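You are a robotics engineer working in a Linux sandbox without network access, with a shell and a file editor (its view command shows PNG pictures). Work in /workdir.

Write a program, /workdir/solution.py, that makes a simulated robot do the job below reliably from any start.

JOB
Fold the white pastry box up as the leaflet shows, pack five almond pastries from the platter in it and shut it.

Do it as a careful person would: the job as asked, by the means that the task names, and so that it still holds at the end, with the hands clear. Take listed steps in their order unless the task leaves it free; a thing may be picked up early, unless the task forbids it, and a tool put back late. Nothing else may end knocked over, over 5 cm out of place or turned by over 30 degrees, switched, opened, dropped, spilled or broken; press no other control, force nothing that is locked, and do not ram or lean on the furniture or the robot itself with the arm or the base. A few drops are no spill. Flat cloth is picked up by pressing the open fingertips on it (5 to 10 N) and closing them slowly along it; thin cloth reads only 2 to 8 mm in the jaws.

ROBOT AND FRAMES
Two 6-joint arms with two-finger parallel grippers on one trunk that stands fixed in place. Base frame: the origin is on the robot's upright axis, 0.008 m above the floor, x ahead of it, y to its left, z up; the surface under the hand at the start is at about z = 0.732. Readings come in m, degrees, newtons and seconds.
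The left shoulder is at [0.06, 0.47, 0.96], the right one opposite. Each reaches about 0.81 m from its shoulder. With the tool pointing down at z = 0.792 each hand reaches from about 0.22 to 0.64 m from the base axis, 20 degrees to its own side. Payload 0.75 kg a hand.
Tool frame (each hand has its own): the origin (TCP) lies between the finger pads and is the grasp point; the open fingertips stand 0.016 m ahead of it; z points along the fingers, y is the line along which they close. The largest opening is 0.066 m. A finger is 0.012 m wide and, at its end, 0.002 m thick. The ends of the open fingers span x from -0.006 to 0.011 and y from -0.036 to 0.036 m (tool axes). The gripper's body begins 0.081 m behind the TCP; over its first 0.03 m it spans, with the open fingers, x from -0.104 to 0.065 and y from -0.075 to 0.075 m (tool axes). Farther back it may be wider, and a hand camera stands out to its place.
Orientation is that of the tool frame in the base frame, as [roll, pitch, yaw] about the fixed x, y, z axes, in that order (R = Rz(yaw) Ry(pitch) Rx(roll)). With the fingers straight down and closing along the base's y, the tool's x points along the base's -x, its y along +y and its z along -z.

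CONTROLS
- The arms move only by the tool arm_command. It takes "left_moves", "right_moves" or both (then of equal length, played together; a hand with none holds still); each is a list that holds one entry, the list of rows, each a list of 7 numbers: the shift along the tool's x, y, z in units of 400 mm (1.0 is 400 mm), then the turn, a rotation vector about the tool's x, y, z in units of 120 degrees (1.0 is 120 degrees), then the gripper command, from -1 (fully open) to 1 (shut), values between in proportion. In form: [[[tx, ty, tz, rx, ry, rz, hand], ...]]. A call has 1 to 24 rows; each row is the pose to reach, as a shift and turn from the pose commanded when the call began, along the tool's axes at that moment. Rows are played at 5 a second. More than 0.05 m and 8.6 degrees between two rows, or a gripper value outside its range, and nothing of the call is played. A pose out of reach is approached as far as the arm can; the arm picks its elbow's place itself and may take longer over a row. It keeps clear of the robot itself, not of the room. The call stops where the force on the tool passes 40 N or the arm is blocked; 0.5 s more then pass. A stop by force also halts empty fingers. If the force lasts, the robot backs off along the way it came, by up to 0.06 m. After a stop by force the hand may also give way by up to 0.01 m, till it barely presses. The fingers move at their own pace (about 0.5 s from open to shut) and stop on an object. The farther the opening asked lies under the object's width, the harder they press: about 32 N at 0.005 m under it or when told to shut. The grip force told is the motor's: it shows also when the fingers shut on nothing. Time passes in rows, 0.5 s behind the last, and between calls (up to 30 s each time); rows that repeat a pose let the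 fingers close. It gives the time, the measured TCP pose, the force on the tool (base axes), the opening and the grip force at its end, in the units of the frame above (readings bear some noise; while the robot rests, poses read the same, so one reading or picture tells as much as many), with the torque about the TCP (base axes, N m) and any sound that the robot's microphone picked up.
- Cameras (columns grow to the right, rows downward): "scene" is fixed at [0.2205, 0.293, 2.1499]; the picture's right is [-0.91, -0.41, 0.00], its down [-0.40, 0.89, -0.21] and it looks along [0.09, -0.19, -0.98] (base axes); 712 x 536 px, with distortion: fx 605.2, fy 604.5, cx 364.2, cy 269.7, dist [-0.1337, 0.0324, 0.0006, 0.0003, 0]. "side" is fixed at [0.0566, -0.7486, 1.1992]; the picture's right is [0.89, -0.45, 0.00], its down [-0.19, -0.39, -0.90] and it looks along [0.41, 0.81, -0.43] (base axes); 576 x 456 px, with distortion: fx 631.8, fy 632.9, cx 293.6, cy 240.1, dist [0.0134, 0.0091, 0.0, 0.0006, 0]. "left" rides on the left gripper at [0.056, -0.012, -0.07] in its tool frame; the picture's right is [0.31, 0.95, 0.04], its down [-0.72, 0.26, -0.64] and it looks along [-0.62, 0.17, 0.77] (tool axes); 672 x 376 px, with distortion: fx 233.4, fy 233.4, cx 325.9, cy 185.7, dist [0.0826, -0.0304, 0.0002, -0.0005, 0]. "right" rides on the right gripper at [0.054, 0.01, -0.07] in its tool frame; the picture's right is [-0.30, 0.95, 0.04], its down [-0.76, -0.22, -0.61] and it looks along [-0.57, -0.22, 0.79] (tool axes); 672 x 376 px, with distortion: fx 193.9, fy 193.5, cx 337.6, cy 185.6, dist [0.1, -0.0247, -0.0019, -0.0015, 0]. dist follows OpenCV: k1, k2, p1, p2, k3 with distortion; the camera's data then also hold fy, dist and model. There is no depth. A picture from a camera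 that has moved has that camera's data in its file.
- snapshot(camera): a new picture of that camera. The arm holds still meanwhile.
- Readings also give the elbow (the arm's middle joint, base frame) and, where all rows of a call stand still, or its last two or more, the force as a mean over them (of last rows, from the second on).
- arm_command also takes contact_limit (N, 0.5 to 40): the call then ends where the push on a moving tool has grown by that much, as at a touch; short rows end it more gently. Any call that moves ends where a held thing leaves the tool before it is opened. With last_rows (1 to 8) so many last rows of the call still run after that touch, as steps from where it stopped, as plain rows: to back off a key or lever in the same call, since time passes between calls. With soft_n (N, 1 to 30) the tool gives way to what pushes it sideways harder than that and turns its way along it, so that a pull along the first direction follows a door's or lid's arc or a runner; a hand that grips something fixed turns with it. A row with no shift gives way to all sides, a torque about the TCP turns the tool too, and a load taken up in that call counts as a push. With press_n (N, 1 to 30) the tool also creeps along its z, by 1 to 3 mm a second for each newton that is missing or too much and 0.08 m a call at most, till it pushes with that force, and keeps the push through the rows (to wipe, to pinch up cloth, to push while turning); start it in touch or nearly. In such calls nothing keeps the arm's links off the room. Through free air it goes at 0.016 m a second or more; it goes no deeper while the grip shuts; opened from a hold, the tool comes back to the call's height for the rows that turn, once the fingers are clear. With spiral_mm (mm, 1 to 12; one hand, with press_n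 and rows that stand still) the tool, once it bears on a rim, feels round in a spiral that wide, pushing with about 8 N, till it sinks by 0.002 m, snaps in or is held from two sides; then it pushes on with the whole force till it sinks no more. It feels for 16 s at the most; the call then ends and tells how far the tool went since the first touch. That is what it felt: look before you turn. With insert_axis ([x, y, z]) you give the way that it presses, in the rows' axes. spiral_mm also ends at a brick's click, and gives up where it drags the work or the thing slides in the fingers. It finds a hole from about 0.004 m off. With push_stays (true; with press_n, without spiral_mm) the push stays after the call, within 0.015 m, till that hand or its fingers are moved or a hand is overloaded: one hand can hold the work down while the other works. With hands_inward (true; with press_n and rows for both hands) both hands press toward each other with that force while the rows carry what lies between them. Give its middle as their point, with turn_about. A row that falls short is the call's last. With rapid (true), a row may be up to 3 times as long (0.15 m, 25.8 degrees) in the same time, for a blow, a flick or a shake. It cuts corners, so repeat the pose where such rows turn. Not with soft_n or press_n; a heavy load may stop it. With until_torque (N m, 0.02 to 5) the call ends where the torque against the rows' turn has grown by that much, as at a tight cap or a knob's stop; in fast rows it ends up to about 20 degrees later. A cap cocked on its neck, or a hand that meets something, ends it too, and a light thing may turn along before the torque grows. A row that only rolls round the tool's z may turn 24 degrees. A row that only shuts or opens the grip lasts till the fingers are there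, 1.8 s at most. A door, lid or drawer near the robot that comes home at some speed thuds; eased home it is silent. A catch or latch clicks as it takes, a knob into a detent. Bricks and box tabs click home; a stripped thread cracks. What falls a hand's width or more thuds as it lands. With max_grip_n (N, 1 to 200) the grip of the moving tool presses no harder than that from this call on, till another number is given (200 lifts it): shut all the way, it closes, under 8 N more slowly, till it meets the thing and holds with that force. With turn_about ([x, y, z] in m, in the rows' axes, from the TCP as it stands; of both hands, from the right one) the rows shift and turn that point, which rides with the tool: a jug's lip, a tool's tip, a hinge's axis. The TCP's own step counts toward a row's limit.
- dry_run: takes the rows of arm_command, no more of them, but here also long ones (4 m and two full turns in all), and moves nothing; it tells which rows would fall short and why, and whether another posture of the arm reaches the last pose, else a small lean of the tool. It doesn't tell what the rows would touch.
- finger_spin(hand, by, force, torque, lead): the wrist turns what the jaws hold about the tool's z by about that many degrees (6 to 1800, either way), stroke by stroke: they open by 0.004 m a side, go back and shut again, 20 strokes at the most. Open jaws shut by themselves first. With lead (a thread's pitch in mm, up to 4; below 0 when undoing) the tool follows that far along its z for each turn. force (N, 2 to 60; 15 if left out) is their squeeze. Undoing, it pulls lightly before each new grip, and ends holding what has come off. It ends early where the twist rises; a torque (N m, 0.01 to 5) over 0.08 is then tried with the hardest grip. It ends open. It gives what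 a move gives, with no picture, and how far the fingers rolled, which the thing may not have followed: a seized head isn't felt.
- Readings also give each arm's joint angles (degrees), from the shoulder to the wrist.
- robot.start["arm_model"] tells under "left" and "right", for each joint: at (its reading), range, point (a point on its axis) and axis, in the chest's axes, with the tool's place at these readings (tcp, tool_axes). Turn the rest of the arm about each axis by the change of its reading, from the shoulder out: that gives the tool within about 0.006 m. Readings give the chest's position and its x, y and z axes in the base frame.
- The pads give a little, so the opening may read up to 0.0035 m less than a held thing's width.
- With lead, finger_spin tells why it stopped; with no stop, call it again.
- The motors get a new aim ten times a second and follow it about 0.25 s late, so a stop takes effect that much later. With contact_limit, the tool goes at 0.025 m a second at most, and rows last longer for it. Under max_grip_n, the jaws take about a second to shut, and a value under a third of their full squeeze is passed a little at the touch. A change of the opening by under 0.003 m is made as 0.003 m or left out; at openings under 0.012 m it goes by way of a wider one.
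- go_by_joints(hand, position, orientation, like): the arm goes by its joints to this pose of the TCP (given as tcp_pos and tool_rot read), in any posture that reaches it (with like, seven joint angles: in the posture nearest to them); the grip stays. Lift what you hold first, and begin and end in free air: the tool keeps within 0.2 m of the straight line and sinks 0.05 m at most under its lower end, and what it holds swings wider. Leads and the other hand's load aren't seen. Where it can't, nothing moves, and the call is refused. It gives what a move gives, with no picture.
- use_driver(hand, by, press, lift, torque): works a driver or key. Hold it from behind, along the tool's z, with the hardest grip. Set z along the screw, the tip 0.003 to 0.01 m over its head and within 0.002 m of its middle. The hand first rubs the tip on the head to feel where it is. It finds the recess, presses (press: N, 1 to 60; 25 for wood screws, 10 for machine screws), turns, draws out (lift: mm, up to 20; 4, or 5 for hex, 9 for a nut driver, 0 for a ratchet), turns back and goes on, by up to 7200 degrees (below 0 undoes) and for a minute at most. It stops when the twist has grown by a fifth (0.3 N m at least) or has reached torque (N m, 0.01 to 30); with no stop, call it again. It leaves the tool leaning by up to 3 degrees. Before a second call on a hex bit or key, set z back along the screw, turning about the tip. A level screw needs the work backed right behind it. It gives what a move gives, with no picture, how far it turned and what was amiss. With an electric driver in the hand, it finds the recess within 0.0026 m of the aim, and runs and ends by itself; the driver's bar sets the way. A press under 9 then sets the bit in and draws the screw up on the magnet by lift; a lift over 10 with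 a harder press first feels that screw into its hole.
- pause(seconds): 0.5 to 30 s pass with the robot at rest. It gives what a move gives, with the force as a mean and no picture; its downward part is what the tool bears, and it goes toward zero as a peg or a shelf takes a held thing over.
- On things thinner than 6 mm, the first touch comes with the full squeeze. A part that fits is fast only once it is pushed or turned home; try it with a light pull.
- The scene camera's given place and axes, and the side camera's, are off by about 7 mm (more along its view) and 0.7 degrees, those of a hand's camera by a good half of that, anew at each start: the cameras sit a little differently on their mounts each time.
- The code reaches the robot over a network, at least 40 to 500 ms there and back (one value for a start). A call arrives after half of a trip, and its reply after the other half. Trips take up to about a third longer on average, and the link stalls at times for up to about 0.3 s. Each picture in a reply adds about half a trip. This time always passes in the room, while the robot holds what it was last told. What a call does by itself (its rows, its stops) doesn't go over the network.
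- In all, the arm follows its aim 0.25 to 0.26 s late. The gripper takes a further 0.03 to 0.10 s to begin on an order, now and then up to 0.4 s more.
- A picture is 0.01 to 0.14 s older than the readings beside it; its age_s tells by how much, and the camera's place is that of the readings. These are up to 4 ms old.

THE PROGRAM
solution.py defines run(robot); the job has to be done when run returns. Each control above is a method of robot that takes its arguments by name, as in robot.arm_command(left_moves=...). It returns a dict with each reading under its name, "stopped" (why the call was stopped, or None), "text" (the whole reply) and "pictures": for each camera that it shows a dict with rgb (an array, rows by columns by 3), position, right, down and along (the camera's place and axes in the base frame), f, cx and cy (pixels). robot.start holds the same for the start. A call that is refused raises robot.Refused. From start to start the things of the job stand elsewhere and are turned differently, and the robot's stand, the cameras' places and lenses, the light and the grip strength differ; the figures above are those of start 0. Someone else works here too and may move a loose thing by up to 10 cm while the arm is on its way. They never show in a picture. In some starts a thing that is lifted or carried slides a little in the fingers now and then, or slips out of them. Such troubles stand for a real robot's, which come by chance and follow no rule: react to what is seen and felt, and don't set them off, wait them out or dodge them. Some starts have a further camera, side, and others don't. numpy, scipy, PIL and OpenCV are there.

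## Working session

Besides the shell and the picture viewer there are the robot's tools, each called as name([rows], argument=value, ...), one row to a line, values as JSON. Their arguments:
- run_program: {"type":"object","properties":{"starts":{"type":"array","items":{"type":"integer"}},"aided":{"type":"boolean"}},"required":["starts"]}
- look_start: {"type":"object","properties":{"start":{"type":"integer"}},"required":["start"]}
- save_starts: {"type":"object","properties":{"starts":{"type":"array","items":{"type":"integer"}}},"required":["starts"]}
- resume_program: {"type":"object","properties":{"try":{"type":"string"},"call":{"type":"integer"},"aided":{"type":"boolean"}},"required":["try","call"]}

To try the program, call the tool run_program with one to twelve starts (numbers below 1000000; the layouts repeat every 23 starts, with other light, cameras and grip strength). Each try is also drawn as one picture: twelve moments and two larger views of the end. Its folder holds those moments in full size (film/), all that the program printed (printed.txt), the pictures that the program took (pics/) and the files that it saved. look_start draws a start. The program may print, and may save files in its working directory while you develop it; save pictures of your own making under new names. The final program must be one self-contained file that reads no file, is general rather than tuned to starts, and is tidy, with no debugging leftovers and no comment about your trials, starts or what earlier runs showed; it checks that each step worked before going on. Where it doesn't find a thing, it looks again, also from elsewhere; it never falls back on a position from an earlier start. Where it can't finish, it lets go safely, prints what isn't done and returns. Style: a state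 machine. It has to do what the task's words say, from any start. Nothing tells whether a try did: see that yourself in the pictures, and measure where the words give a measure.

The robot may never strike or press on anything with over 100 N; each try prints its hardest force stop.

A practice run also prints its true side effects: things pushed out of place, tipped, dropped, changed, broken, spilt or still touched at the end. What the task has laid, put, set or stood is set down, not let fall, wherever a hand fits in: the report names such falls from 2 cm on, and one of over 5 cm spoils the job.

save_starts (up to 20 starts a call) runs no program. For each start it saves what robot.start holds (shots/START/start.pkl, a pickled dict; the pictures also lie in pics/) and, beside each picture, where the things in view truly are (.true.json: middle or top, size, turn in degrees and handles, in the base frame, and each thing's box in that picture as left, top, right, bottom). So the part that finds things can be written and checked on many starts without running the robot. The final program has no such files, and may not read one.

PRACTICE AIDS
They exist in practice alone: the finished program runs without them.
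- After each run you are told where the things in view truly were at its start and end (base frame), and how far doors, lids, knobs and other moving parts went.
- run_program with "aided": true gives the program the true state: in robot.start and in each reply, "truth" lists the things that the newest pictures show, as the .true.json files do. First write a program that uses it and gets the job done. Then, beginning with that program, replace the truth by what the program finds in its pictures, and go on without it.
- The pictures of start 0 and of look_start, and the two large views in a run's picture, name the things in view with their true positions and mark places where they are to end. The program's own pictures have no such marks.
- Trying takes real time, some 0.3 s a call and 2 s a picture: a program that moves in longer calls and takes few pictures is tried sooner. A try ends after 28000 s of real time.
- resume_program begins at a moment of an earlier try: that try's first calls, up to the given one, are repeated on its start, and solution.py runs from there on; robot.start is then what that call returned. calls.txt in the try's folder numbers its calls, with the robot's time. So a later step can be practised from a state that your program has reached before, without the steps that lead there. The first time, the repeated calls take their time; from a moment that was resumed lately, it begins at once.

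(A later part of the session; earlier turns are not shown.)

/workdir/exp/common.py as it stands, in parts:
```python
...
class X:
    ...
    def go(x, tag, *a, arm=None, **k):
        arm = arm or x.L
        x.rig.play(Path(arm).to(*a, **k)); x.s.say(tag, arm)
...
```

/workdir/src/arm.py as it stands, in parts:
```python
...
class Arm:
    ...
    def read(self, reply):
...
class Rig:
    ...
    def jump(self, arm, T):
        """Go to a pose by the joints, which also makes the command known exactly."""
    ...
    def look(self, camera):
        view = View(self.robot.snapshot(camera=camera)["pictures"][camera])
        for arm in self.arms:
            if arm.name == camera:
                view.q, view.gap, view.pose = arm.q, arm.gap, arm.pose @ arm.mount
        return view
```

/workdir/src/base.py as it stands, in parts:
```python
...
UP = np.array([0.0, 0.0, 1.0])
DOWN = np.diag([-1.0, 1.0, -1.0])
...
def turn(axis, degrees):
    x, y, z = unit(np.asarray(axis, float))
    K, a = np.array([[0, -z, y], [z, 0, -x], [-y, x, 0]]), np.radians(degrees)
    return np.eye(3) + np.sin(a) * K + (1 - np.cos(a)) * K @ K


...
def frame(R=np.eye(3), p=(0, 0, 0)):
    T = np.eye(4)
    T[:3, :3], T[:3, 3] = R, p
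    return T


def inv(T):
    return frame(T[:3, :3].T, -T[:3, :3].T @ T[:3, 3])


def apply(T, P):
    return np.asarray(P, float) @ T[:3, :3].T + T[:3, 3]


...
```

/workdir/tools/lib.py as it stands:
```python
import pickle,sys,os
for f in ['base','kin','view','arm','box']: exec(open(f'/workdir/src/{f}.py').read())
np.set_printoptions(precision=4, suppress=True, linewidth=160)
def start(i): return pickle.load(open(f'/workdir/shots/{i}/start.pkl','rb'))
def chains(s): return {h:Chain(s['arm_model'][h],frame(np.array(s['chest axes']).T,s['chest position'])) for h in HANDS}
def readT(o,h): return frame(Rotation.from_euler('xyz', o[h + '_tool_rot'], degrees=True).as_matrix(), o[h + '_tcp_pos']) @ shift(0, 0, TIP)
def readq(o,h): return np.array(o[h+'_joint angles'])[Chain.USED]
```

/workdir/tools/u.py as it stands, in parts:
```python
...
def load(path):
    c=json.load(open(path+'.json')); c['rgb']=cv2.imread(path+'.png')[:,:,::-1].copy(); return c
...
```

```bash
cd /workdir && cat src/base.py src/kin.py src/view.py src/arm.py src/box.py src/dev.py
```

```text
import numpy as np
import cv2
from scipy import ndimage, optimize
from scipy.spatial.transform import Rotation

HANDS = ("left", "right")
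TIP = 0.016
OPEN = 0.066
UP = np.array([0.0, 0.0, 1.0])
DOWN = np.diag([-1.0, 1.0, -1.0])


def vec(*a):
    return np.array(a, float)


def unit(v):
    return v / np.linalg.norm(v)


def turn(axis, degrees):
    x, y, z = unit(np.asarray(axis, float))
    K, a = np.array([[0, -z, y], [z, 0, -x], [-y, x, 0]]), np.radians(degrees)
    return np.eye(3) + np.sin(a) * K + (1 - np.cos(a)) * K @ K


def rotvec(R):
    return Rotation.from_matrix(R).as_rotvec(degrees=True)


def frame(R=np.eye(3), p=(0, 0, 0)):
    T = np.eye(4)
    T[:3, :3], T[:3, 3] = R, p
    return T


def inv(T):
    return frame(T[:3, :3].T, -T[:3, :3].T @ T[:3, 3])


def apply(T, P):
    return np.asarray(P, float) @ T[:3, :3].T + T[:3, 3]


def about(point, axis, degrees):
    R = turn(axis, degrees)
    return frame(R, np.asarray(point) - R @ np.asarray(point))


def shift(*p):
    return frame(p=np.ravel(p))


def blend(A, B, t):
    R = A[:3, :3] @ Rotation.from_rotvec(t * rotvec(A[:3, :3].T @ B[:3, :3]), degrees=True).as_matrix()
    return frame(R, (1 - t) * A[:3, 3] + t * B[:3, 3])


def tool_axes(z, y):
    z = unit(np.asarray(z, float))
    y = unit(y - z * np.dot(y, z))
    return np.column_stack([np.cross(y, z), y, z])


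def sin(degrees):
    return np.sin(np.radians(degrees))


def cos(degrees):
    return np.cos(np.radians(degrees))


class Chain:
    """Kinematics of one arm; poses are those of the point between the fingertips."""

    USED = [0, 1, 3, 4, 5, 6]

    def __init__(self, model, chest):
        self.at = np.array(model["at"])[self.USED]
        self.range = np.array(model["range"])[self.USED]
        points = apply(chest, model["point"])[self.USED]
        axes = (np.array(model["axis"]) @ chest[:3, :3].T)[self.USED]
        R = Rotation.from_matrix(np.array(model["tool_axes"]).T).as_matrix()
        tip = chest @ frame(R, model["tcp"]) @ shift(0, 0, TIP)
        undo, self.points, self.axes = np.eye(4), [], []
        for point, axis, angle in zip(points, axes, self.at):
            self.points.append(apply(undo, point))
            self.axes.append(np.round(undo[:3, :3] @ axis))
            undo = undo @ about(point, axis, -angle)
        self.shoulder = points[1]
        upper = self.points[2] - self.points[1]
        self.upper, self.bend = np.linalg.norm(upper), np.arctan2(upper[0], upper[2])
        self.fore = np.linalg.norm(points[4] - points[2])
        self.hand = np.linalg.norm(tip[:3, 3] - points[4])
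        self.home = frame(np.round((undo @ tip)[:3, :3]), (undo @ tip)[:3, 3])

    def links(self, q):
        T, out = np.eye(4), []
        for point, axis, angle in zip(self.points, self.axes, q):
            T = T @ about(point, axis, angle)
            out.append(T)
        return out

    def forward(self, q):
        return self.links(q)[-1] @ self.home

    def jacobian(self, q):
        links = self.links(q)
        tip = (links[-1] @ self.home)[:3, 3]
        axes = np.array([T[:3, :3] @ a for T, a in zip(links, self.axes)])
        points = np.array([apply(T, p) for T, p in zip(links, self.points)])
        return np.vstack([np.cross(axes, tip - points).T, axes.T])

    def weight(self, q):
        """Rough torque of gravity on the shoulder and the elbow."""
        links = self.links(q)
        elbow, wrist = apply(links[2], self.points[2]), apply(links[4], self.points[4])
        masses = ((0.8, (self.shoulder + 2 * elbow) / 3), (0.73, (elbow + wrist) / 2),
                  (0.8, apply(links[-1] @ self.home, [0, 0, -0.12])))
        out = links[0][:3, 0]
        return [9.81 * sum(m * (p - joint) @ out for m, p in masses[k:])
                for k, joint in enumerate((self.shoulder, elbow))]

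    def inverse(self, T, near=None):
        """Joint angles for a pose, elbow up, or None if it is out of reach."""
        d = T[:3, 3] - self.hand * T[:3, 2] - self.shoulder
        a, b, c = self.upper, self.fore, np.linalg.norm(d)
        if not abs(a - b) < c < a + b:
            return None
        lean = np.arctan2(np.hypot(d[0], d[1]), d[2]) - np.arccos((a * a + c * c - b * b) / (2 * a * c))
        elbow = np.pi - np.arccos((a * a + b * b - c * c) / (2 * a * b))
        q = np.degrees([np.arctan2(d[1], d[0]) * self.axes[0][2], lean - self.bend, elbow + self.bend])
        M = (turn(self.axes[0], q[0]) @ turn(self.axes[1], q[1] + q[2])).T @ T[:3, :3] @ self.home[:3, :3].T
        roll, spin = np.arctan2(M[1, 2], M[0, 2]), np.arctan2(M[2, 1], -M[2, 0])
        roll, pitch, spin = np.degrees([roll, np.arccos(np.clip(M[2, 2], -1, 1)), spin])
        signs = vec(self.axes[3][2], 1, self.axes[5][2])
        options = [np.r_[q, (signs * w + 180) % 360 - 180]
                   for w in ((roll, pitch, spin), (roll + 180, -pitch, spin + 180))]
        if near is None:
            return options[0]
        return min(options, key=lambda o: np.abs(o - near).max())

    def margin(self, T):
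        """Degrees left to the nearest joint limit; negative if the pose can't be reached."""
        q = self.inverse(T)
        if q is None:
            return -90.0
        return float(np.minimum(q - self.range[:, 0], self.range[:, 1] - q).min())


class View:
    """One picture with its lens; `pose` is the camera's frame in the base frame."""

    def __init__(self, picture):
        self.rgb = np.asarray(picture["rgb"]).astype(np.float32)
        axes = np.column_stack([picture["right"], picture["down"], picture["along"]])
        self.pose = frame(Rotation.from_matrix(axes).as_matrix(), picture["position"])
        self.focal = vec(picture["f"], picture.get("fy", picture["f"]))
        self.centre = vec(picture["cx"], picture["cy"])
        self.dist = np.asarray(picture.get("dist", np.zeros(5)), float)
        self.size = vec(self.rgb.shape[1], self.rgb.shape[0])
        corners = self.rays(vec([0, 0], [1, 0], [0, 1], [1, 1]) * self.size)
        self.widest = 1.05 * (corners[:, :2] ** 2).sum(1).max()

    def bend(self, xy):
        k1, k2, p1, p2, k3 = self.dist
        x, y = xy[..., 0], xy[..., 1]
        r = x * x + y * y
        gain = 1 + r * (k1 + r * (k2 + r * k3))
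        return np.stack([x * gain + 2 * p1 * x * y + p2 * (r + 2 * x * x),
                         y * gain + p1 * (r + 2 * y * y) + 2 * p2 * x * y], -1)

    def rays(self, pixels):
        """Directions in the camera's frame."""
        goal = (np.asarray(pixels, float) - self.centre) / self.focal
        xy = goal.copy()
        for _ in range(15):
            xy = np.clip(xy + goal - self.bend(xy), -1.3 * np.abs(goal) - 0.02, 1.3 * np.abs(goal) + 0.02)
        return np.concatenate([xy, np.ones_like(xy[..., :1])], -1)

    def project(self, P):
        """Pixels of points given in the camera's frame."""
        xy = P[..., :2] / np.maximum(P[..., 2:], 1e-4)
        over = np.sqrt(np.maximum((xy ** 2).sum(-1, keepdims=True) / self.widest, 1))
        return self.bend(xy / over) * over * self.focal + self.centre

    def inside(self, pixels, border=2):
        return ((pixels > border) & (pixels < self.size - 1 - border)).all(-1)


def sample(image, pixels):
    flat = np.clip(pixels.reshape(-1, 2), -9, 9999).astype(np.float32)
    count = len(flat)
    flat = np.resize(flat, (count // 1000 + 1, 1000, 2))
    out = cv2.remap(image, flat, None, cv2.INTER_LINEAR, borderMode=cv2.BORDER_REPLICATE)
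    return out.reshape(-1, *image.shape[2:])[:count].reshape(*pixels.shape[:-1], *image.shape[2:])


class Trouble(Exception):
    """A step did not work out."""


class Arm:
    """One arm: its calibration, its last command and its last reading."""

    STIFFNESS = vec(3.0, 4.0, 3.5, 2.0, 2.5, 0.5)

    def __init__(self, name, start):
        self.name = name
        self.chain = Chain(start["arm_model"][name], frame(np.array(start["chest axes"]).T, start["chest position"]))
        self.offset = np.zeros(6)
        self.read(start)
        self.mount = inv(self.chain.forward(self.q)) @ View(start["pictures"][name]).pose
        self.aim_gap = self.gap
        self.assume(self.q)

    def read(self, reply):
        R = Rotation.from_euler("xyz", reply[self.name + "_tool_rot"], degrees=True).as_matrix()
        angles = np.array(reply[self.name + "_joint angles"])[Chain.USED]
        q = self.chain.inverse(frame(R, reply[self.name + "_tcp_pos"]) @ shift(0, 0, TIP), angles)
        self.q = angles if q is None or np.abs(q - angles).max() > 1.5 else q
        self.gap = reply[self.name + "_finger_gap"]
        self.grip = reply[self.name + "_finger_force"]
        self.force = np.array(reply[self.name + "_ft_force"])

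    def assume(self, q):
        """Take q as what the motors are now told."""
        self.told, self.wanted = q.copy(), self.q.copy()
        self.slack, self.trim = np.full(6, 0.5), np.zeros(6)
        self.aim, self.aim_push = self.pose, np.zeros(3)

    @property
    def pose(self):
        return self.chain.forward(self.q + self.offset)

    def angles(self, T):
        q = self.chain.inverse(T)
        return None if q is None else q - self.offset

    def margin(self, T):
        """Degrees to the nearest joint limit or to the stretched wrist; negative out of reach."""
        q = self.angles(T)
        if q is None:
            return -90.0
        return float(min((q - self.chain.range[:, 0]).min(), (self.chain.range[:, 1] - q).min(), q[4] - 6))

    def lag(self, q):
        """How far friction leaves each joint off its command, going up and going down."""
        shoulder, elbow = self.chain.weight(q)
        return (vec(-0.15, 0.2, 0.25 * elbow - 0.85, -0.3, -0.3, -0.3),
                vec(0.15, 0.25 * shoulder + 0.55, 0.3 * elbow - 0.1, 0.3, 0.3, 0.3))

    def command(self, T, push):
        """Motor angles that bring the tool to T with the given push, allowing for friction."""
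        if self.margin(T) < 0:
            raise Trouble(f"a pose is out of the {self.name} arm's reach")
        q = self.angles(T)
        self.slack = np.clip(self.slack - (q - self.wanted) / 0.12, 0, 1)
        rising, falling = self.lag(q)
        self.wanted, self.aim, self.aim_push = q, T, push
        load = self.chain.jacobian(q)[:3].T @ push / self.STIFFNESS
        slack = 0.5 + (self.slack - 0.5) * np.interp(-push[2], (0, 10), (1.0, 0.45))
        q = q - rising - slack * (falling - rising) + load + self.trim
        return np.clip(q, self.chain.range[:, 0] + 0.5, self.chain.range[:, 1] - 0.5)


class Path:
    """Steps (pose, finger gap, push) for one arm, five a second."""

    def __init__(self, arm):
        self.arm, self.steps = arm, []

    @property
    def end(self):
        return self.steps[-1] if self.steps else (self.arm.aim, self.arm.aim_gap, self.arm.aim_push)

    def to(self, T=None, gap=None, push=None, step=0.035, degrees=7.0, rows=1):
        A, gap0, push0 = self.end
        T, gap = A if T is None else T, gap0 if gap is None else gap
        push = push0 if push is None else np.asarray(push, float) * np.ones(3)
        rows = int(np.ceil(max(rows, np.linalg.norm(T[:3, 3] - A[:3, 3]) / step,
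                               np.linalg.norm(rotvec(A[:3, :3].T @ T[:3, :3])) / degrees)))
        for t in np.arange(1, rows + 1) / rows:
            self.steps.append((blend(A, T, t), gap0 + t * (gap - gap0), push0 + t * (push - push0)))
        return self


class Rig:
    """Both arms and the cameras."""

    def __init__(self, robot):
        self.robot = robot
        self.left, self.right = self.arms = [Arm(name, robot.start) for name in HANDS]
        self.heard = ""

    def take(self, reply):
        for arm in self.arms:
            arm.read(reply)
        self.heard += " ".join(line for line in reply["text"].split("\n") if "sound" in line)
        return reply

    def rows(self, arm, motors, gaps):
        home, rows = inv(arm.chain.forward(arm.told) @ shift(0, 0, -TIP)), []
        for q, gap in zip(motors, gaps):
            D = home @ arm.chain.forward(q) @ shift(0, 0, -TIP)
            rows.append([*(D[:3, 3] / 0.4).tolist(), *(rotvec(D[:3, :3]) / 120).tolist(),
                         float(np.clip(1 - 2 * gap / OPEN, -1, 1))])
        arm.told, arm.aim_gap = motors[-1], gaps[-1]
        return [rows]

    def play(self, *paths, **options):
        """Play the paths together."""
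        count = max(len(path.steps) for path in paths)
        tracks = [[np.r_[path.arm.told, path.arm.aim_gap]] for path in paths]
        for k in range(count):
            goals, parts = [], 1
            for path, track in zip(paths, tracks):
                T, gap, push = path.steps[k] if k < len(path.steps) else path.end
                goals.append(np.r_[path.arm.command(T, push), gap])
                A, B = (path.arm.chain.forward(q[:6]) @ shift(0, 0, -TIP) for q in (track[-1], goals[-1]))
                parts = max(parts, np.linalg.norm(B[:3, 3] - A[:3, 3]) / 0.046,
                            np.linalg.norm(rotvec(A[:3, :3].T @ B[:3, :3])) / 7.8)
            for goal, track in zip(goals, tracks):
                track.extend(np.linspace(track[-1], goal, int(np.ceil(parts)) + 1)[1:])
        for k in range(1, len(tracks[0]), 20):
            moves = {}
            for path, track in zip(paths, tracks):
                part = np.array(track[k:k + 20])
                moves[path.arm.name + "_moves"] = self.rows(path.arm, part[:, :6], part[:, 6])
            reply = self.take(self.robot.arm_command(**moves, **options))
            if reply["stopped"]:
                for path in paths:
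                    path.arm.assume(path.arm.q)
                raise Trouble(str(reply["stopped"]))

    def settle(self, arm, within=0.0008, tries=4):
        """Trim the command till the tool is at its aim (in free air)."""
        for _ in range(tries):
            if np.linalg.norm(arm.pose[:3, 3] - arm.aim[:3, 3]) < within:
                return
            error = arm.wanted - arm.q
            turned = (np.abs(error) > 0.06) & ((error < 0) != (arm.slack > 0.5))
            arm.slack = np.where(turned, np.where(error < 0, 0.85, 0.15), arm.slack)
            arm.trim = np.clip(arm.trim + np.where(turned, 0, error), -1, 1)
            self.play(Path(arm).to())

    def jump(self, arm, T):
        """Go to a pose by the joints, which also makes the command known exactly."""
        q = arm.angles(T)
        tcp = arm.chain.forward(q) @ shift(0, 0, -TIP)
        self.take(self.robot.go_by_joints(
            hand=arm.name, position=tcp[:3, 3].tolist(), like=np.insert(q, 2, 0).tolist(),
            orientation=Rotation.from_matrix(tcp[:3, :3]).as_euler("xyz", degrees=True).tolist()))
        arm.assume(q)

    def look(self, camera):
        view = View(self.robot.snapshot(camera=camera)["pictures"][camera])
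        for arm in self.arms:
            if arm.name == camera:
                view.q, view.gap, view.pose = arm.q, arm.gap, arm.pose @ arm.mount
        return view


CARD = 0.003
HALF = CARD / 2


def mirrored(half):
    return half + [(-x, y) for x, y in half[::-1]]


def blank():
    """The die-cut blank: name -> (parent, hinge point, outward direction, outline), flat, in mm.

    x runs from the near side to the far side, y from the front wall to the lid.
    """
    parts = {
        "floor": (None, (0, 0), (0, 1), mirrored([(111.5, -91.6), (111.5, 91.6)])),
        "front": ("floor", (0, -91.6), (0, -1), mirrored([(111.5, -140.8), (111.5, -91.6)])),
        "rim": ("front", (0, -140.8), (0, -1), mirrored([(109.2, -147.5), (109.2, -140.8)])),
        "inner": ("rim", (0, -147.5), (0, -1),
                  mirrored([(45, -195.1), (45, -198.2), (78, -198.2), (78, -195.1), (106.4, -195.1), (108.9, -147.5)])),
        "back": ("floor", (0, 91.6), (0, 1), mirrored([(111.5, 91.6), (111.5, 140.8)])),
        "lid": ("back", (0, 140.8), (0, 1), mirrored([(107.5, 140.8), (107.5, 314)])),
        "flap": ("lid", (0, 314), (0, 1), mirrored([(102.7, 314), (91, 355.3)])),
    }
    for side, s in (("near", -1), ("far", 1)):
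        for name, parent, hinge, out, outline in (
                ("side", "floor", (111.5, 0), (1, 0), [(111.5, -88.2), (161.1, -88.2), (161.1, 88.2), (111.5, 88.2)]),
                ("front ear", side + " side", (136.8, -88.2), (0, -1),
                 [(113.8, -148.6), (149, -148.6), (159.2, -130), (159.2, -88.2), (113.8, -88.2)]),
                ("back ear", side + " side", (136.8, 88.2), (0, 1),
                 [(113.8, 88.2), (159.2, 88.2), (159.2, 126), (149, 144.4), (113.8, 144.4)]),
                ("wing", "lid", (106.6, 227.5), (1, 0),
                 [(106.6, 146), (118, 149.5), (128, 158), (138.2, 171.9), (148.5, 191.2), (148.5, 291.7), (106.6, 307.8)])):
            parts[f"{side} {name}"] = (parent, (s * hinge[0], hinge[1]), (s * out[0], out[1]),
                                       [(s * x, y) for x, y in outline][::s])
    return parts


class Panel:
    """A stiff part of the blank. Its frame: x along its crease, y across the panel, z to the box's inside."""

    def __init__(self, parent, hinge, out, outline):
        self.parent = parent
        self.flat = frame(tool_axes(UP, vec(*out, 0)), vec(*hinge, 0) / 1000)
        self.outline = apply(inv(self.flat), np.c_[outline, np.zeros(len(outline))] / 1000)
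        self.length = self.outline[:, 1].max()


PANELS = {name: Panel(*data) for name, data in blank().items()}


class Box:
    """Where the box's floor is and how far each crease is bent."""

    def __init__(self, pose, angles=None):
        self.pose = pose
        self.angles = {name: 0.0 for name in PANELS} | (angles or {})

    def crease(self, name):
        """The frame that the panel would have if its own crease were flat."""
        parent = PANELS[name].parent
        return self.pose if parent is None else self.panel(parent) @ inv(PANELS[parent].flat) @ PANELS[name].flat

    def panel(self, name):
        return self.crease(name) @ frame(turn((1, 0, 0), self.angles[name]))

    def bent(self, angles):
        return Box(self.pose, self.angles | angles)


import pickle, json, time, traceback
np.set_printoptions(precision=4, suppress=True, linewidth=160)
_out = open('out.txt', 'w')
def P(*a): print(*a, file=_out, flush=True)
def I(x): return ','.join(str(int(round(v))) for v in x)
def mm(x): return (np.asarray(x) * 1000).round(1)

class Spy:
    def __init__(s, robot):
        s.r = robot; s.start = robot.start; s.Refused = robot.Refused; s.n = 0; s.T = {}; s.all = []; s.upd(robot.start)
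    def upd(s, o):
        s.o = {**s.__dict__.get("o", {}), **o}; s.now = {}; s.all = o.get('truth') or []
        for t in s.all:
            if 'box' in t['name']: s.T[t['name'][17:]] = t; s.now[t['name'][17:]] = t
    def __getattr__(s, name):
        def f(**kw):
            s.n += 1; o = getattr(s.r, name)(**kw); s.upd(o)
            extra = [l for l in o['text'].split('\n') if l and not l.startswith(('stops so', 'time_s', 'left_', 'right_', 'chest', 'left joints', 'right joints'))]
            if extra and name != 'snapshot': P('   !', s.n, *extra)
            return o
        return f
    def box(s):
        t = s.T['']; yaw = t['yaw']
        if 'left side' in s.now and 'right side' in s.now:
            d = np.array(s.now['right side']['pivot']) - s.now['left side']['pivot']; yaw = np.degrees(np.arctan2(d[1], d[0]))
        return frame(turn(UP, yaw), t['centre'])
    def angles(s):
        return ' '.join(f"{''.join(w[0] for w in k.split())}={t['now']:.0f}" for k, t in sorted(s.now.items()) if abs(t.get('now', 0)) > 1.4)
    def say(s, tag, *arms):
        B = s.box(); b = s.T['']
        P(f'{s.n:3d} {tag}', *[f"{a.name[0]}{I((inv(B)@a.pose)[:3,3]*1000)} e{I(B[:3,:3].T@(a.pose[:3,3]-a.aim[:3,3])*1000)} F{I(a.force)} g{a.gap*1000:.0f}/{a.grip:.0f}" for a in arms],
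          f"B{I(B[:3,3]*1000)} {b['yaw']:.0f}/{b['tilt']}", s.angles())

def D6(x): return frame(Rotation.from_rotvec(x[:3], degrees=True).as_matrix(), np.array(x[3:]) / 1000)

NAMES = {'front wall': 'front', 'wall top': 'rim', 'inner wall': 'inner', 'back wall': 'back', 'lid': 'lid', 'lid flap': 'flap'}
for _a, _b in (('left', 'near'), ('right', 'far')):
    for _c, _d in (('side', 'side'), ('front ear', 'front ear'), ('back ear', 'back ear'), ('lid wing', 'wing')): NAMES[f'{_a} {_c}'] = f'{_b} {_d}'
def true_box(s, z=None):
    box = Box(s.box(), {NAMES[k]: t['now'] for k, t in s.T.items() if k in NAMES})
    A = [(apply(inv(box.pose), box.crease(NAMES[k])[:3, 3]), t['pivot']) for k, t in s.now.items() if k in NAMES] + [(np.zeros(3), s.T['']['centre'])]
    if len(A) > 3:
        a, b = (np.array([complex(*x[i][:2]) for x in A]) for i in (0, 1))
        r = ((b - b.mean()) * (a - a.mean()).conj()).sum(); r /= abs(r); c = b.mean() - r * a.mean()
        box.pose = frame(turn(UP, np.degrees(np.angle(r))), (c.real, c.imag, box.pose[2, 3]))
    if z: box.pose[2, 3] = z
    return box
```

```bash
cd /workdir && cat exp/common.py exp/e4.py; cat tools/mx.sh tools/mock.py tools/out.sh
```

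```text
def straddle(H, at, phi, gap, flip=1, along=0.0, lean=0.0):
    """tool pose: inner fingertip at (y,z)=at in crease frame H, fingers close along direction phi"""
    y = vec(0, cos(phi), sin(phi)); z = vec(0, sin(phi), -cos(phi))
    return H @ frame(tool_axes(z, flip * y) @ turn((0, 1, 0), lean), vec(along, *at) + y * gap / 2)

class X:
    def __init__(x, robot, p=(0.4, 0.25, 0.93)):
        x.s = Spy(robot)
        if 'arm_model' not in robot.start or 'left' not in robot.start.get('pictures', {}):
            x.s.start = dict(robot.start); x.s.start['arm_model'] = MODEL
            x.s.start['pictures'] = {h: x.s.snapshot(camera=h)['pictures'][h] for h in HANDS}
        x.rig = Rig(x.s); x.L = L = x.rig.left; x.R = x.rig.right
        x.rig.jump(L, shift(0, 0, 0.01) @ L.pose)
        L.offset = vec(0.62, 0.07, 0.14, -1.72, -0.26, 0.89); L.mount = D6([0.24, -0.54, -0.01, 1.56, 4.57, -2.75]) @ L.mount; L.assume(L.told)
        x.rig.look('scene')
    @property
    def box(x): return true_box(x.s, 0.7414)
    def go(x, tag, *a, arm=None, **k):
        arm = arm or x.L
        x.rig.play(Path(arm).to(*a, **k)); x.s.say(tag, arm)
    def play(x, tag, p, **k):
        x.rig.play(p, **k); x.s.say(tag, p.arm)
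    def travel(x, T, gap, z=0.83, arm=None):
        L = arm or x.L; p = Path(L); A = L.aim
        A = shift(0, 0, max(0, z - A[2, 3])) @ A; B = shift(0, 0, max(0, z - T[2, 3])) @ T
        p.to(A, push=0); qa, qb = L.chain.inverse(A), L.chain.inverse(B)
        n = int(np.abs(qa - qb).max() / 7) + 1
        for t in np.arange(1, n + 1) / n: p.to(L.chain.forward(qa + t * (qb - qa)), gap)
        x.rig.play(p.to(T, step=0.02))
    def best(x, f, opts, arm=None):
        L = arm or x.L
        m = [min(min(L.margin(T) for T in f(o)), 25) for o in opts]; i = int(np.argmax(m)); m[i] < 3 and P('  best', opts[i], round(m[i], 1)); return opts[i]
    def st(x, name):
        L = x.L; b = x.box; f = x.o[0]; tips = apply(L.pose, [[0.003, f * L.gap / 2, 0], [0.003, -f * L.gap / 2, 0]])
        return f"     th{b.angles[name]} out{mm(apply(inv(b.panel(name)),tips[0]))[1:]} in{mm(apply(inv(b.crease(name)),tips[1]))[1:]} G{L.grip} F{L.force[2]:.0f} M{np.dot(x.s.o['left_torque'],b.crease(name)[:3,0]):.2f}"
    def lift(x, name, top=46, along=0.0, press=13, G=7, leans=(0,)):
        L = x.L; H = x.box.crease(name); Lf = PANELS[name].length; a = 0.005; at = (-a, HALF); g = Lf + a; p0 = -np.degrees(0.0023 / g); wide = min(OPEN, g + .006)
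        x.o = o = x.best(lambda o: [straddle(H, at, phi, g, *o) for phi in (-3, 20, top)], [(f, along + .003 * f, l) for l in leans for f in (1, -1)])
        x.travel(straddle(H, (-a - 0.001, 0.012), p0, wide, *o), wide)
        p = Path(L).to(straddle(H, (-a - 0.001, HALF + 0.001), p0, wide, *o), step=0.004)
        p.to(straddle(H, (-a - 0.001, HALF), p0, wide, *o), push=(0, 0, -2)).to().to(straddle(H, at, p0, g, *o), g).to().to(push=(0, 0, -press)).to(gap=g - 0.012).to(rows=5)
        x.rig.play(p, max_grip_n=G); x.rig.look('scene'); P(x.st(name))
        at = (Lf - L.gap - .001, HALF)
        for phi in (20, top):
            p = Path(L)
            for f in np.linspace(p0, phi, 8)[1:]: p.to(straddle(H, at, f, L.gap, *o))
            x.rig.play(p); p0 = phi; P(x.st(name))
            if L.grip < 2: break
        x.go('open', straddle(H, at, phi, wide, *o), wide, push=(0, 0, -3), rows=2)
    def byear(x, side, top=52, G=22):
        L = x.L; b = x.box; name = side + ' side'; H = b.crease(name); along = apply(inv(H) @ b.panel(side + ' back ear'), (0, .029, 0))[0]; g = .0454; at = (.0023, HALF)
        x.o = o = x.best(lambda o: [straddle(H, at, phi, g, *o) for phi in (-3, 20, top)], [(f, along + .003 * f, 0) for f in (1, -1)])
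        T = straddle(H, at, -1, g, *o)
        x.travel(shift(0, 0, .002) @ T, .06)
        x.play('grip', Path(L).to(gap=g + .002, rows=2).to(T, g - .015, push=-3 * UP, rows=3).to(rows=3), max_grip_n=G); p0 = -1
        for phi in (15, 30, top):
            p = Path(L)
            for f in np.linspace(p0, phi, 6)[1:]: p.to(H @ frame(turn((1, 0, 0), f + 1)) @ inv(H) @ T, push=-9 * UP)
            x.play(f'r{phi}', p); p0 = phi
        p = Path(L)
        for f in np.linspace(top, top - 22, 5)[1:]: p.to(H @ frame(turn((1, 0, 0), f + 1)) @ inv(H) @ T, push=-3 * UP)
        x.play('let', p.to(gap=.058, push=0, rows=3))
        x.go('up', L.aim @ shift(0, 0, -.03))
    def ratchet(x, name, goal, Lf=None, top=50, angle=None, fresh=False):
        L = x.L; b = x.box; H = b.crease(name); Lf = Lf or PANELS[name].length; a = 0.003; at = (-a, HALF); o = x.o
        th = angle or b.angles[name]
        gap = lambda th, phi: a * cos(phi) - HALF * sin(phi) + Lf * cos(th - phi) + HALF * sin(th - phi) - 0.096 * Lf * sin(th - phi)
        g = min(OPEN, Lf + a + 0.006)
        if fresh:
            x.o = o = x.best(lambda o: [straddle(H, at, phi, g, *o) for phi in (-3, 20, top)], [(f, 0, 0) for f in (1, -1)])
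            x.travel(straddle(H, (-a, .005), 0, g, *o), g)
        p = Path(L)
        p.to(straddle(H, at, 0, g, *o), g, push=(0, 0, -5))
        g = gap(th, 0)
        p.to(straddle(H, at, 0, g, *o), g, push=(0, 0, -12), rows=3).to(gap=max(0, g - 0.007)).to()
        x.play('take', p); phi = 0
        for i in range(20):
            d = np.arange(0, 91); d = d[np.argmin(abs(gap(d + phi, phi) - L.gap))]
            if d + phi >= goal or phi >= top: break
            if L.grip > 9 or L.gap < 0.005: phi = min(top, phi + 13, goal - d)
            x.go(f'{phi}+{d}', straddle(H, at, phi, L.gap, *o), max(0, L.gap - 0.007))
        p = Path(L)
        for ph in np.linspace(phi, max(0, phi - 22), 4)[1:]: p.to(straddle(H, at, ph, L.gap, *o))
        g = min(OPEN, L.gap + 0.015)
        x.play('let', p.to(straddle(H, at, ph, g, *o), g, push=(0, 0, -5), rows=2))
    def fold(x, side, goal=90):
        name = side + ' side'
        for i in range(3):
            if x.box.angles[side + ' back ear'] < 10: x.lift(side + ' back ear')
        x.byear(side); x.rig.look('scene')
        for i in range(4):
            th = x.box.angles[name]
            if th > goal - 4 or th < 5: break
            x.ratchet(name, goal + 25, fresh=i == 0)
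        x.go('up', shift(0, 0, 0.08) @ x.L.aim, push=0)
    def ear(x, name, goal=120):
        L = x.L; b = x.box; H = b.crease(name); th = b.angles[name]
        if abs(H[2, 0]) < 0.9: return
        c = H[:3, 3]; sg = np.sign(H[2, 0]); out = unit(H[:3, 1] * vec(1, 1, 0))
        def pose(a, flip):
            d = turn(UP, sg * a) @ out
            return frame(tool_axes(-UP, flip * np.cross(UP, d)), c * vec(1, 1, 0) + d * 0.033 + UP * (0.7414 + 0.018)) @ shift(-0.003, 0, 0)
        f = x.best(lambda f: [pose(a, f) for a in np.linspace(th, goal, 20)], [1, -1])
        x.travel(pose(th, f), 0.025)
        x.go('pinch', gap=0, rows=3); p = Path(L)
        for a in np.linspace(th, goal, 18): p.to(pose(a, f))
        x.play('twist', p); p = Path(L)
        for a in np.linspace(goal, 90, 5): p.to(pose(a, f))
        x.play('let', p.to(gap=0.02, rows=2))
        x.go('up', shift(0, 0, 0.06) @ L.aim)
MODEL = {'left': {'at': [52.01, 17.61, 0.0, 77.26, 0.05, 85.93, 51.91], 'range': [[-175.0, 175.0], [-104.0, 70.0], [0.0, 0.0], [2.0, 178.0], [-175.0, 175.0], [-105.0, 126.0], [-175.0, 175.0]], 'point': [[0.06, 0.47, -0.0481], [0.06, 0.47, 0.0], [0.06, 0.47, 0.0], [0.1508, 0.3537, 0.2679], [0.2735, 0.1967, 0.2509], [0.3348, 0.1182, 0.2425], [0.3338, 0.1192, 0.1377]], 'axis': [[0.0, 0.0, -1.0], [0.7881, 0.6155, 0.0], [0.0, 0.0, 0.0], [0.7881, 0.6155, 0.0], [-0.6133, 0.7853, 0.0849], [0.7881, 0.6156, -0.0009], [0.0093, -0.0103, 0.9999]], 'slides': [False, False, False, False, False, False, False], 'tcp': [0.333, 0.1202, 0.0427], 'tool_axes': [[-1.0, 0.0009, 0.0085], [0.001, 0.9999, 0.0103], [-0.0085, 0.0103, -0.9999]]}, 'right': {'at': [40.64, 7.6, 0.0, 86.35, 0.05, 86.64, 40.59], 'range': [[-175.0, 175.0], [-104.0, 70.0], [0.0, 0.0], [2.0, 178.0], [-175.0, 175.0], [-105.0, 126.0],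 [-175.0, 175.0]], 'point': [[0.06, -0.47, -0.048], [0.06, -0.47, 0.0], [0.06, -0.47, 0.0], [0.1349, -0.4057, 0.2895], [0.2863, -0.2758, 0.2757], [0.362, -0.2108, 0.2689], [0.3611, -0.2114, 0.1641]], 'axis': [[0.0, 0.0, 1.0], [-0.6513, 0.7588, 0.0], [0.0, 0.0, 0.0], [-0.6513, 0.7588, 0.0], [0.757, 0.6498, -0.0688], [-0.6513, 0.7588, 0.0008], [-0.0083, -0.0061, -0.9999]], 'slides': [False, False, False, False, False, False, False], 'tcp': [0.3604, -0.212, 0.0691], 'tool_axes': [[-1.0, -0.0001, 0.0076], [-0.0001, 1.0, -0.0061], [-0.0076, -0.0061, -1.0]]}}

def run(robot):
    try: main(X(robot))
    except Exception: P(traceback.format_exc()[-900:])
def main(x):
    for n in('near','far'): x.fold(n); x.rig.look('side')
    for n in('far back ear','near back ear','near front ear'): x.rig.look('scene'); x.ear(n)
    x.rig.look('side')
#!/bin/bash
/workdir/tools/mk.sh src/base.py src/kin.py src/view.py src/arm.py src/box.py src/dev.py exp/common.py "$@"
"""ideal-kinematics mock: catches python errors only"""
import sys,os,pickle,runpy,json,copy
exec(open('/workdir/tools/lib.py').read())
class Mock:
    class Refused(Exception): pass
    def __init__(s,i):
        s.start=start(i); s.c=chains(s.start); s.T={h:readT(s.start,h)@shift(0,0,-TIP) for h in HANDS}; s.g={h:.066 for h in HANDS}; s.t=0; s.n=0
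        d=json.load(open(f'/workdir/shots/{i}/pics/000_scene.true.json')); s.truth=d if isinstance(d,list) else d['things']; s.start['truth']=s.truth
    def rep(s):
        s.n+=1; o=dict(stopped=None,text='',truth=s.truth,time_s=s.t)
        for h in HANDS:
            T=s.T[h]; q=s.c[h].inverse(T@shift(0,0,TIP))
            o.update({h+'_tcp_pos':T[:3,3].tolist(),h+'_tool_rot':Rotation.from_matrix(T[:3,:3]).as_euler('xyz',degrees=True).tolist(),h+'_joint angles':np.insert(q,2,0).tolist(),h+'_finger_gap':s.g[h],h+'_finger_force':10.,h+'_ft_force':[0,0,10.],h+'_torque':[0,0,0.]})
        return o
    def arm_command(s,left_moves=None,right_moves=None,**k):
        for h,m in zip(HANDS,(left_moves,right_moves)):
            if m:
                assert len(m[0])<=24; r=np.array(m[0][-1]); n=len(m[0])
                s.T[h]=s.T[h]@frame(Rotation.from_rotvec(r[3:6]*120,degrees=True).as_matrix(),r[:3]*.4); s.g[h]=(1-r[6])*.033
        s.t+=n*.2+.8; return s.rep()
    def go_by_joints(s,hand,position,orientation,like=None):
        s.T[hand]=frame(Rotation.from_euler('xyz',orientation,degrees=True).as_matrix(),position); s.t+=2; return s.rep()
    def pause(s,seconds): s.t+=seconds; return s.rep()
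    def snapshot(s,camera): s.t+=.4; return dict(pictures={camera:s.start['pictures'][camera]},text='',stopped=None,truth=s.truth)
if __name__=='__main__':
    os.makedirs('/tmp/mock',exist_ok=True); os.chdir('/tmp/mock'); m=Mock(int(sys.argv[1]) if len(sys.argv)>1 else 2)
    runpy.run_path('/workdir/solution.py')['run'](m); print('mock ok',m.n,'calls',round(m.t),'s')
#!/bin/bash
cd /workdir; date; n=$(ls runs | tail -1 | cut -d_ -f1); for d in runs/${n}_*; do echo $d; cat $d/out.txt; done
```

View /workdir/start0/pics/000_scene.png

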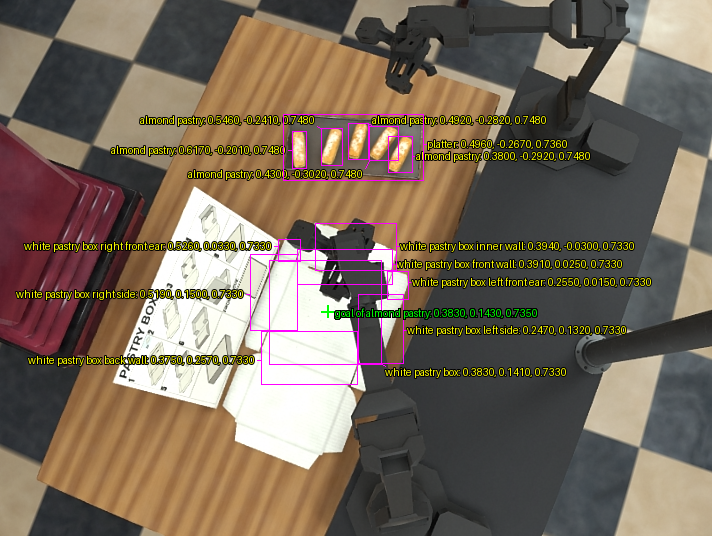

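View /workdir/start0/pics/000_side.png

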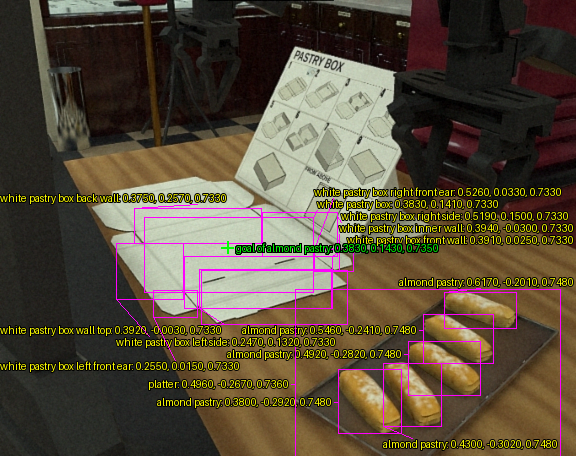

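```bash
cd /workdir && tools/out.sh | head -80; ls runs | tail -5; ls runs/019_start2 runs/019_start2/film; cat tools/lib.py
```

```text
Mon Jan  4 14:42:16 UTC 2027
runs/019_start2
     th0.1 out[56.5 -1.2] in[-3.5  1. ] G5.9 F10 M-0.45
     th22.2 out[56.6 -0.6] in[2.4 2.4] G4.0 F11 M-0.39
     th48.2 out[55.8 -0.6] in[0.8 2.7] G6.3 F18 M-0.26
  8 open l-136,109,26 e-1,4,1 F4,-6,0 g65/0 B411,199,741 -1/0 lbe=20
 11 grip l-129,117,2 e-2,2,0 F0,1,11 g31/0 B387,184,741 -7/0 
 12 r15 l-129,116,7 e-4,2,-2 F-7,4,3 g31/0 B387,184,741 -7/0 lbe=9
 13 r30 l-125,116,12 e-3,1,-2 F-8,2,3 g31/0 B387,184,741 -7/0 lbe=9
 14 r52 l-117,116,17 e-1,1,-4 F-9,4,4 g31/0 B387,184,741 -7/0 lbe=9
 15 let l-132,115,17 e-3,-1,2 F5,-3,3 g56/0 B393,182,741 -7/0 lbe=10
 16 up l-117,119,38 e-2,1,-2 F0,0,-7 g58/0 B394,182,741 -7/0 lbe=10
 18 up l-114,119,119 e0,2,-1 F0,-1,-7 g58/0 B394,182,741 -7/0 lbe=10
  best (-1, -0.003, 0) 2.5
     th0.8 out[56.5 -2.9] in[-5.3  0.4] G5.4 F13 M-0.32
     th24.7 out[55.6 -2.8] in[-1.7  1. ] G4.8 F12 M-0.44
     th49.5 out[55.1 -2.4] in[0.7 1.9] G7.1 F16 M-0.29
 26 open l133,110,26 e1,4,0 F17,-11,-2 g65/0 B395,181,741 -7/0 lbe=10 rbe=21
 31 grip l136,118,0 e-2,0,-1 F4,-2,7 g42/23 B394,181,741 -7/0 rbe=20
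 32 r15 l136,120,4 e-2,2,-5 F12,-4,3 g42/22 B393,180,741 -7/0 lbe=10 rbe=14 rs=15
 33 r30 l135,119,9 e-2,2,-5 F11,-6,1 g42/23 B392,180,741 -6/0 lbe=10 rbe=12 rs=29
   ! 34 left hand out of reach, approached as far as the arm can: row 2 (row 2: joint 6 at its end (1 is at the shoulder); short by 0.003 m and 4.0 degrees)
 34 r52 l133,120,11 e3,3,-10 F10,-4,0 g42/23 B393,179,741 -6/0 lbe=10 rbe=12 rs=34
recent call last):
  File "solution.py", line 594, in run
    try: main(X(robot))
         ~~~~^^^^^^^^^^
  File "solution.py", line 597, in main
    for n in('near','far'): x.fold(n); x.rig.look('side')
                            ~~~~~~^^^
  File "solution.py", line 570, in fold
    x.byear(side); x.rig.look('scene')
    ~~~~~~~^^^^^^
  File "solution.py", line 542, in byear
    x.play('let', p.to(gap=.058, push=0, rows=3))
    ~~~~~~^^^^^^^^^^^^^^^^^^^^^^^^^^^^^^^^^^^^^^^
  File "solution.py", line 502, in play
    x.rig.play(p, **k); x.s.say(tag, p.arm)
    ~~~~~~~~~~^^^^^^^^
  File "solution.py", line 319, in play
    goals.append(np.r_[path.arm.command(T, push), gap])
                       ~~~~~~~~~~~~~~~~^^^^^^^^^
  File "solution.py", line 256, in command
    raise Trouble(f"a pose is out of the {self.name} arm's reach")
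<run_path>.Trouble: a pose is out of the left arm's reach

015_start2
016_start2
017_start2
018_start2
019_start2
runs/019_start2:
calls.txt
film
film.png
out.txt
pics
printed.txt
solution.py

runs/019_start2/film:
00_0s.png
01_14s.png
02_14s.png
03_27s.png
04_34s.png
05_39s.png
06_47s.png
07_59s.png
08_65s.png
09_81s.png
10_88s.png
11_94s.png
import pickle,sys,os
for f in ['base','kin','view','arm','box']: exec(open(f'/workdir/src/{f}.py').read())
np.set_printoptions(precision=4, suppress=True, linewidth=160)
def start(i): return pickle.load(open(f'/workdir/shots/{i}/start.pkl','rb'))
def chains(s): return {h:Chain(s['arm_model'][h],frame(np.array(s['chest axes']).T,s['chest position'])) for h in HANDS}
def readT(o,h): return frame(Rotation.from_euler('xyz', o[h + '_tool_rot'], degrees=True).as_matrix(), o[h + '_tcp_pos']) @ shift(0, 0, TIP)
def readq(o,h): return np.array(o[h+'_joint angles'])[Chain.USED]
```

```bash
cd /workdir
cat > /tmp/a.py <<'E'
exec(open('/workdir/tools/lib.py').read())
import json
B=pickle.load(open('/workdir/tools/boxes.pkl','rb'))
for i in range(12):
    T=B[i]; d=json.load(open(f'/workdir/shots/{i}/pics/000_scene.true.json')); d=d if isinstance(d,list) else d['things']
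    if i==0: print(set(t['name'] for t in d if 'box' not in t['name'])); print([t for t in d if 'platter' in t['name']][0], [t for t in d if 'almond' in t['name']][0])
    pl=[t for t in d if 'platter' in t['name']][0]
    c=pl.get('centre') or pl.get('top')
    ps=np.array([t.get('centre') for t in d if t['name'].startswith('almond')])
    print(i, T[:3,3].round(3), round(np.degrees(np.arctan2(T[1,0],T[0,0]))), 'platter uv',apply(inv(T),c)[:2].round(3), pl['yaw'], 'R reach',np.hypot(ps[:,0]-.06,ps[:,1]+.47).max().round(2), 'box R',np.hypot(T[0,3]-.06,T[1,3]+.47).round(2),'L',np.hypot(T[0,3]-.06,T[1,3]-.47).round(2), 'side' in start(i)['pictures'])
E
python3 /tmp/a.py
cat > exp/s1.py <<'E'
def main(x):
    R=x.R; log=[]
    for yaw,g in((62,.066),(-28,.066),(62,0.0),(152,0.0)):
        x.rig.jump(R, frame(turn(UP,yaw)@DOWN,(0.33,-0.25,0.84))); x.go('g',gap=g,rows=4,arm=R)
        v=x.rig.look('side'); log.append((v.__dict__,R.pose,g))
    pickle.dump(log,open('log.pkl','wb'))
E
tools/mx.sh exp/s1.py; python3 tools/mock.py; cat /tmp/mock/out.txt
```

```text
{'platter', 'almond pastry'}
{'name': 'platter', 'centre': [0.496, -0.267, 0.736], 'size': [0.153, 0.34, 0.009], 'yaw': 110.0, 'tilt': 0, 'foot_top_z': [0.732, 0.741], 'box': [283, 114, 423, 180]} {'name': 'almond pastry', 'centre': [0.38, -0.292, 0.748], 'size': [0.092, 0.032, 0.025], 'yaw': 89.0, 'tilt': 0, 'foot_top_z': [0.735, 0.761], 'box': [388, 136, 412, 172]}
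0 [0.383 0.141 0.733] 4 platter uv [ 0.086 -0.415] 110.0 R reach 0.62 box R 0.69 L 0.46 True
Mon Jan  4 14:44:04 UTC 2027
mock ok 9 calls 18 s
  4 g r-77,-446,106 e4,4,7 F0,0,10 g66/10 B411,200,741 0/0 
  7 g r-77,-447,107 e4,3,8 F0,0,10 g66/10 B411,200,741 0/0 
 10 g r-77,-446,106 e4,4,7 F0,0,10 g0/10 B411,200,741 0/0 
 13 g r-78,-447,107 e3,3,8 F0,0,10 g0/10 B411,200,741 0/0 Traceback (most recent call last):
  File "/tmp/a.py", line 7, in <module>
    pl=[t for t in d if 'platter' in t['name']][0]
       ~~~~~~~~~~~~~~~~~~~~~~~~~~~~~~~~~~~~~~~~^^^
IndexError: list index out of range
```

run_program(starts=[0], aided=true)

```text
start 0: the program ran to its end; ended at 14 s after 14 calls; force stops 0; side effects: none; picture: runs/020_start0/film.png
truly, at the start (base frame, m): white pastry box middle [0.383, 0.141, 0.733], turned 4.0 degrees; almond pastry middle [0.38, -0.292, 0.748], turned 89.0 degrees; white pastry box inside top [0.383, 0.143, 0.735], turned 4.0 degrees; almond pastry middle [0.617, -0.201, 0.748], turned -63.0 degrees; almond pastry middle [0.546, -0.241, 0.748], turned -82.0 degrees; almond pastry middle [0.492, -0.282, 0.748], turned -80.0 degrees; almond pastry middle [0.43, -0.302, 0.748], turned -100.0 degrees; white pastry box front wall middle [0.391, 0.025, 0.733], turned to -0.0 degrees (shut 90.0, open 0.0); white pastry box wall top middle [0.392, -0.003, 0.733], turned to -0.0 degrees (shut 90.0, open 0.0); platter middle [0.496, -0.267, 0.736], turned 110.0 degrees; white pastry box left side middle [0.247, 0.132, 0.733], turned to 0.0 degrees (shut 90.0, open 0.0); white pastry box left front ear middle [0.255, 0.015, 0.733], turned to -0.0 degrees (shut 90.0, open 0.0); white pastry box inner wall middle [0.394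, -0.03, 0.733], turned to -0.0 degrees (shut 90.0, open 0.0); white pastry box back wall middle [0.375, 0.257, 0.733], turned to -0.0 degrees (shut 90.0, open 0.0); white pastry box right side middle [0.519, 0.15, 0.733], turned to 0.0 degrees (shut 90.0, open 0.0); white pastry box right front ear middle [0.526, 0.033, 0.733], turned to -0.0 degrees (shut 90.0, open 0.0)
truly, at the end (base frame, m): white pastry box middle [0.383, 0.141, 0.733], turned 4.0 degrees; almond pastry middle [0.38, -0.292, 0.748], turned 89.0 degrees; white pastry box inside top [0.383, 0.143, 0.735], turned 4.0 degrees; almond pastry middle [0.617, -0.201, 0.748], turned -63.0 degrees; almond pastry middle [0.546, -0.241, 0.748], turned -82.0 degrees; almond pastry middle [0.492, -0.282, 0.748], turned -80.0 degrees; almond pastry middle [0.43, -0.302, 0.748], turned -100.0 degrees; platter middle [0.496, -0.267, 0.736], turned 110.0 degrees; white pastry box inner wall middle [0.394, -0.03, 0.733], turned to -0.0 degrees (shut 90.0, open 0.0); white pastry box wall top middle [0.392, -0.003, 0.733], turned to -0.0 degrees (shut 90.0, open 0.0); white pastry box front wall middle [0.391, 0.025, 0.733], turned to -0.0 degrees (shut 90.0, open 0.0); white pastry box left front ear middle [0.255, 0.015, 0.733], turned to -0.0 degrees (shut 90.0, open 0.0); white pastry box left side middle [0.247, 0.132, 0.733], turned to 0.0 degrees (shut 90.0, open 0.0); white pastry box back wall middle [0.375, 0.257, 0.733], turned to -0.0 degrees (shut 90.0, open 0.0); white pastry box right side middle [0.519, 0.15, 0.733], turned to 0.0 degrees (shut 90.0, open 0.0); white pastry box right front ear middle [0.526, 0.033, 0.733], turned to -0.0 degrees (shut 90.0, open 0.0)
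truly, parts that move: white pastry box front wall turns from 90 (shut) to 0 (open) degrees: -0 at the start, -0 to -0 on the way, -0 at the end; white pastry box wall top turns from 90 (shut) to 0 (open) degrees: -0 at the start, -0 to -0 on the way, -0 at the end; white pastry box left side turns from 90 (shut) to 0 (open) degrees: 0 at the start, 0 to 0 on the way, 0 at the end; white pastry box left front ear turns from 90 (shut) to 0 (open) degrees: -0 at the start, -0 to -0 on the way, -0 at the end; white pastry box inner wall turns from 90 (shut) to 0 (open) degrees: -0 at the start, -0 to -0 on the way, -0 at the end; white pastry box back wall turns from 90 (shut) to 0 (open) degrees: -0 at the start, -0 to -0 on the way, -0 at the end; white pastry box right side turns from 90 (shut) to 0 (open) degrees: 0 at the start, 0 to 0 on the way, 0 at the end; white pastry box right front ear turns from 90 (shut) to 0 (open) degrees: -0 at the start, -0 to -0 on the way, -0 at the end
```

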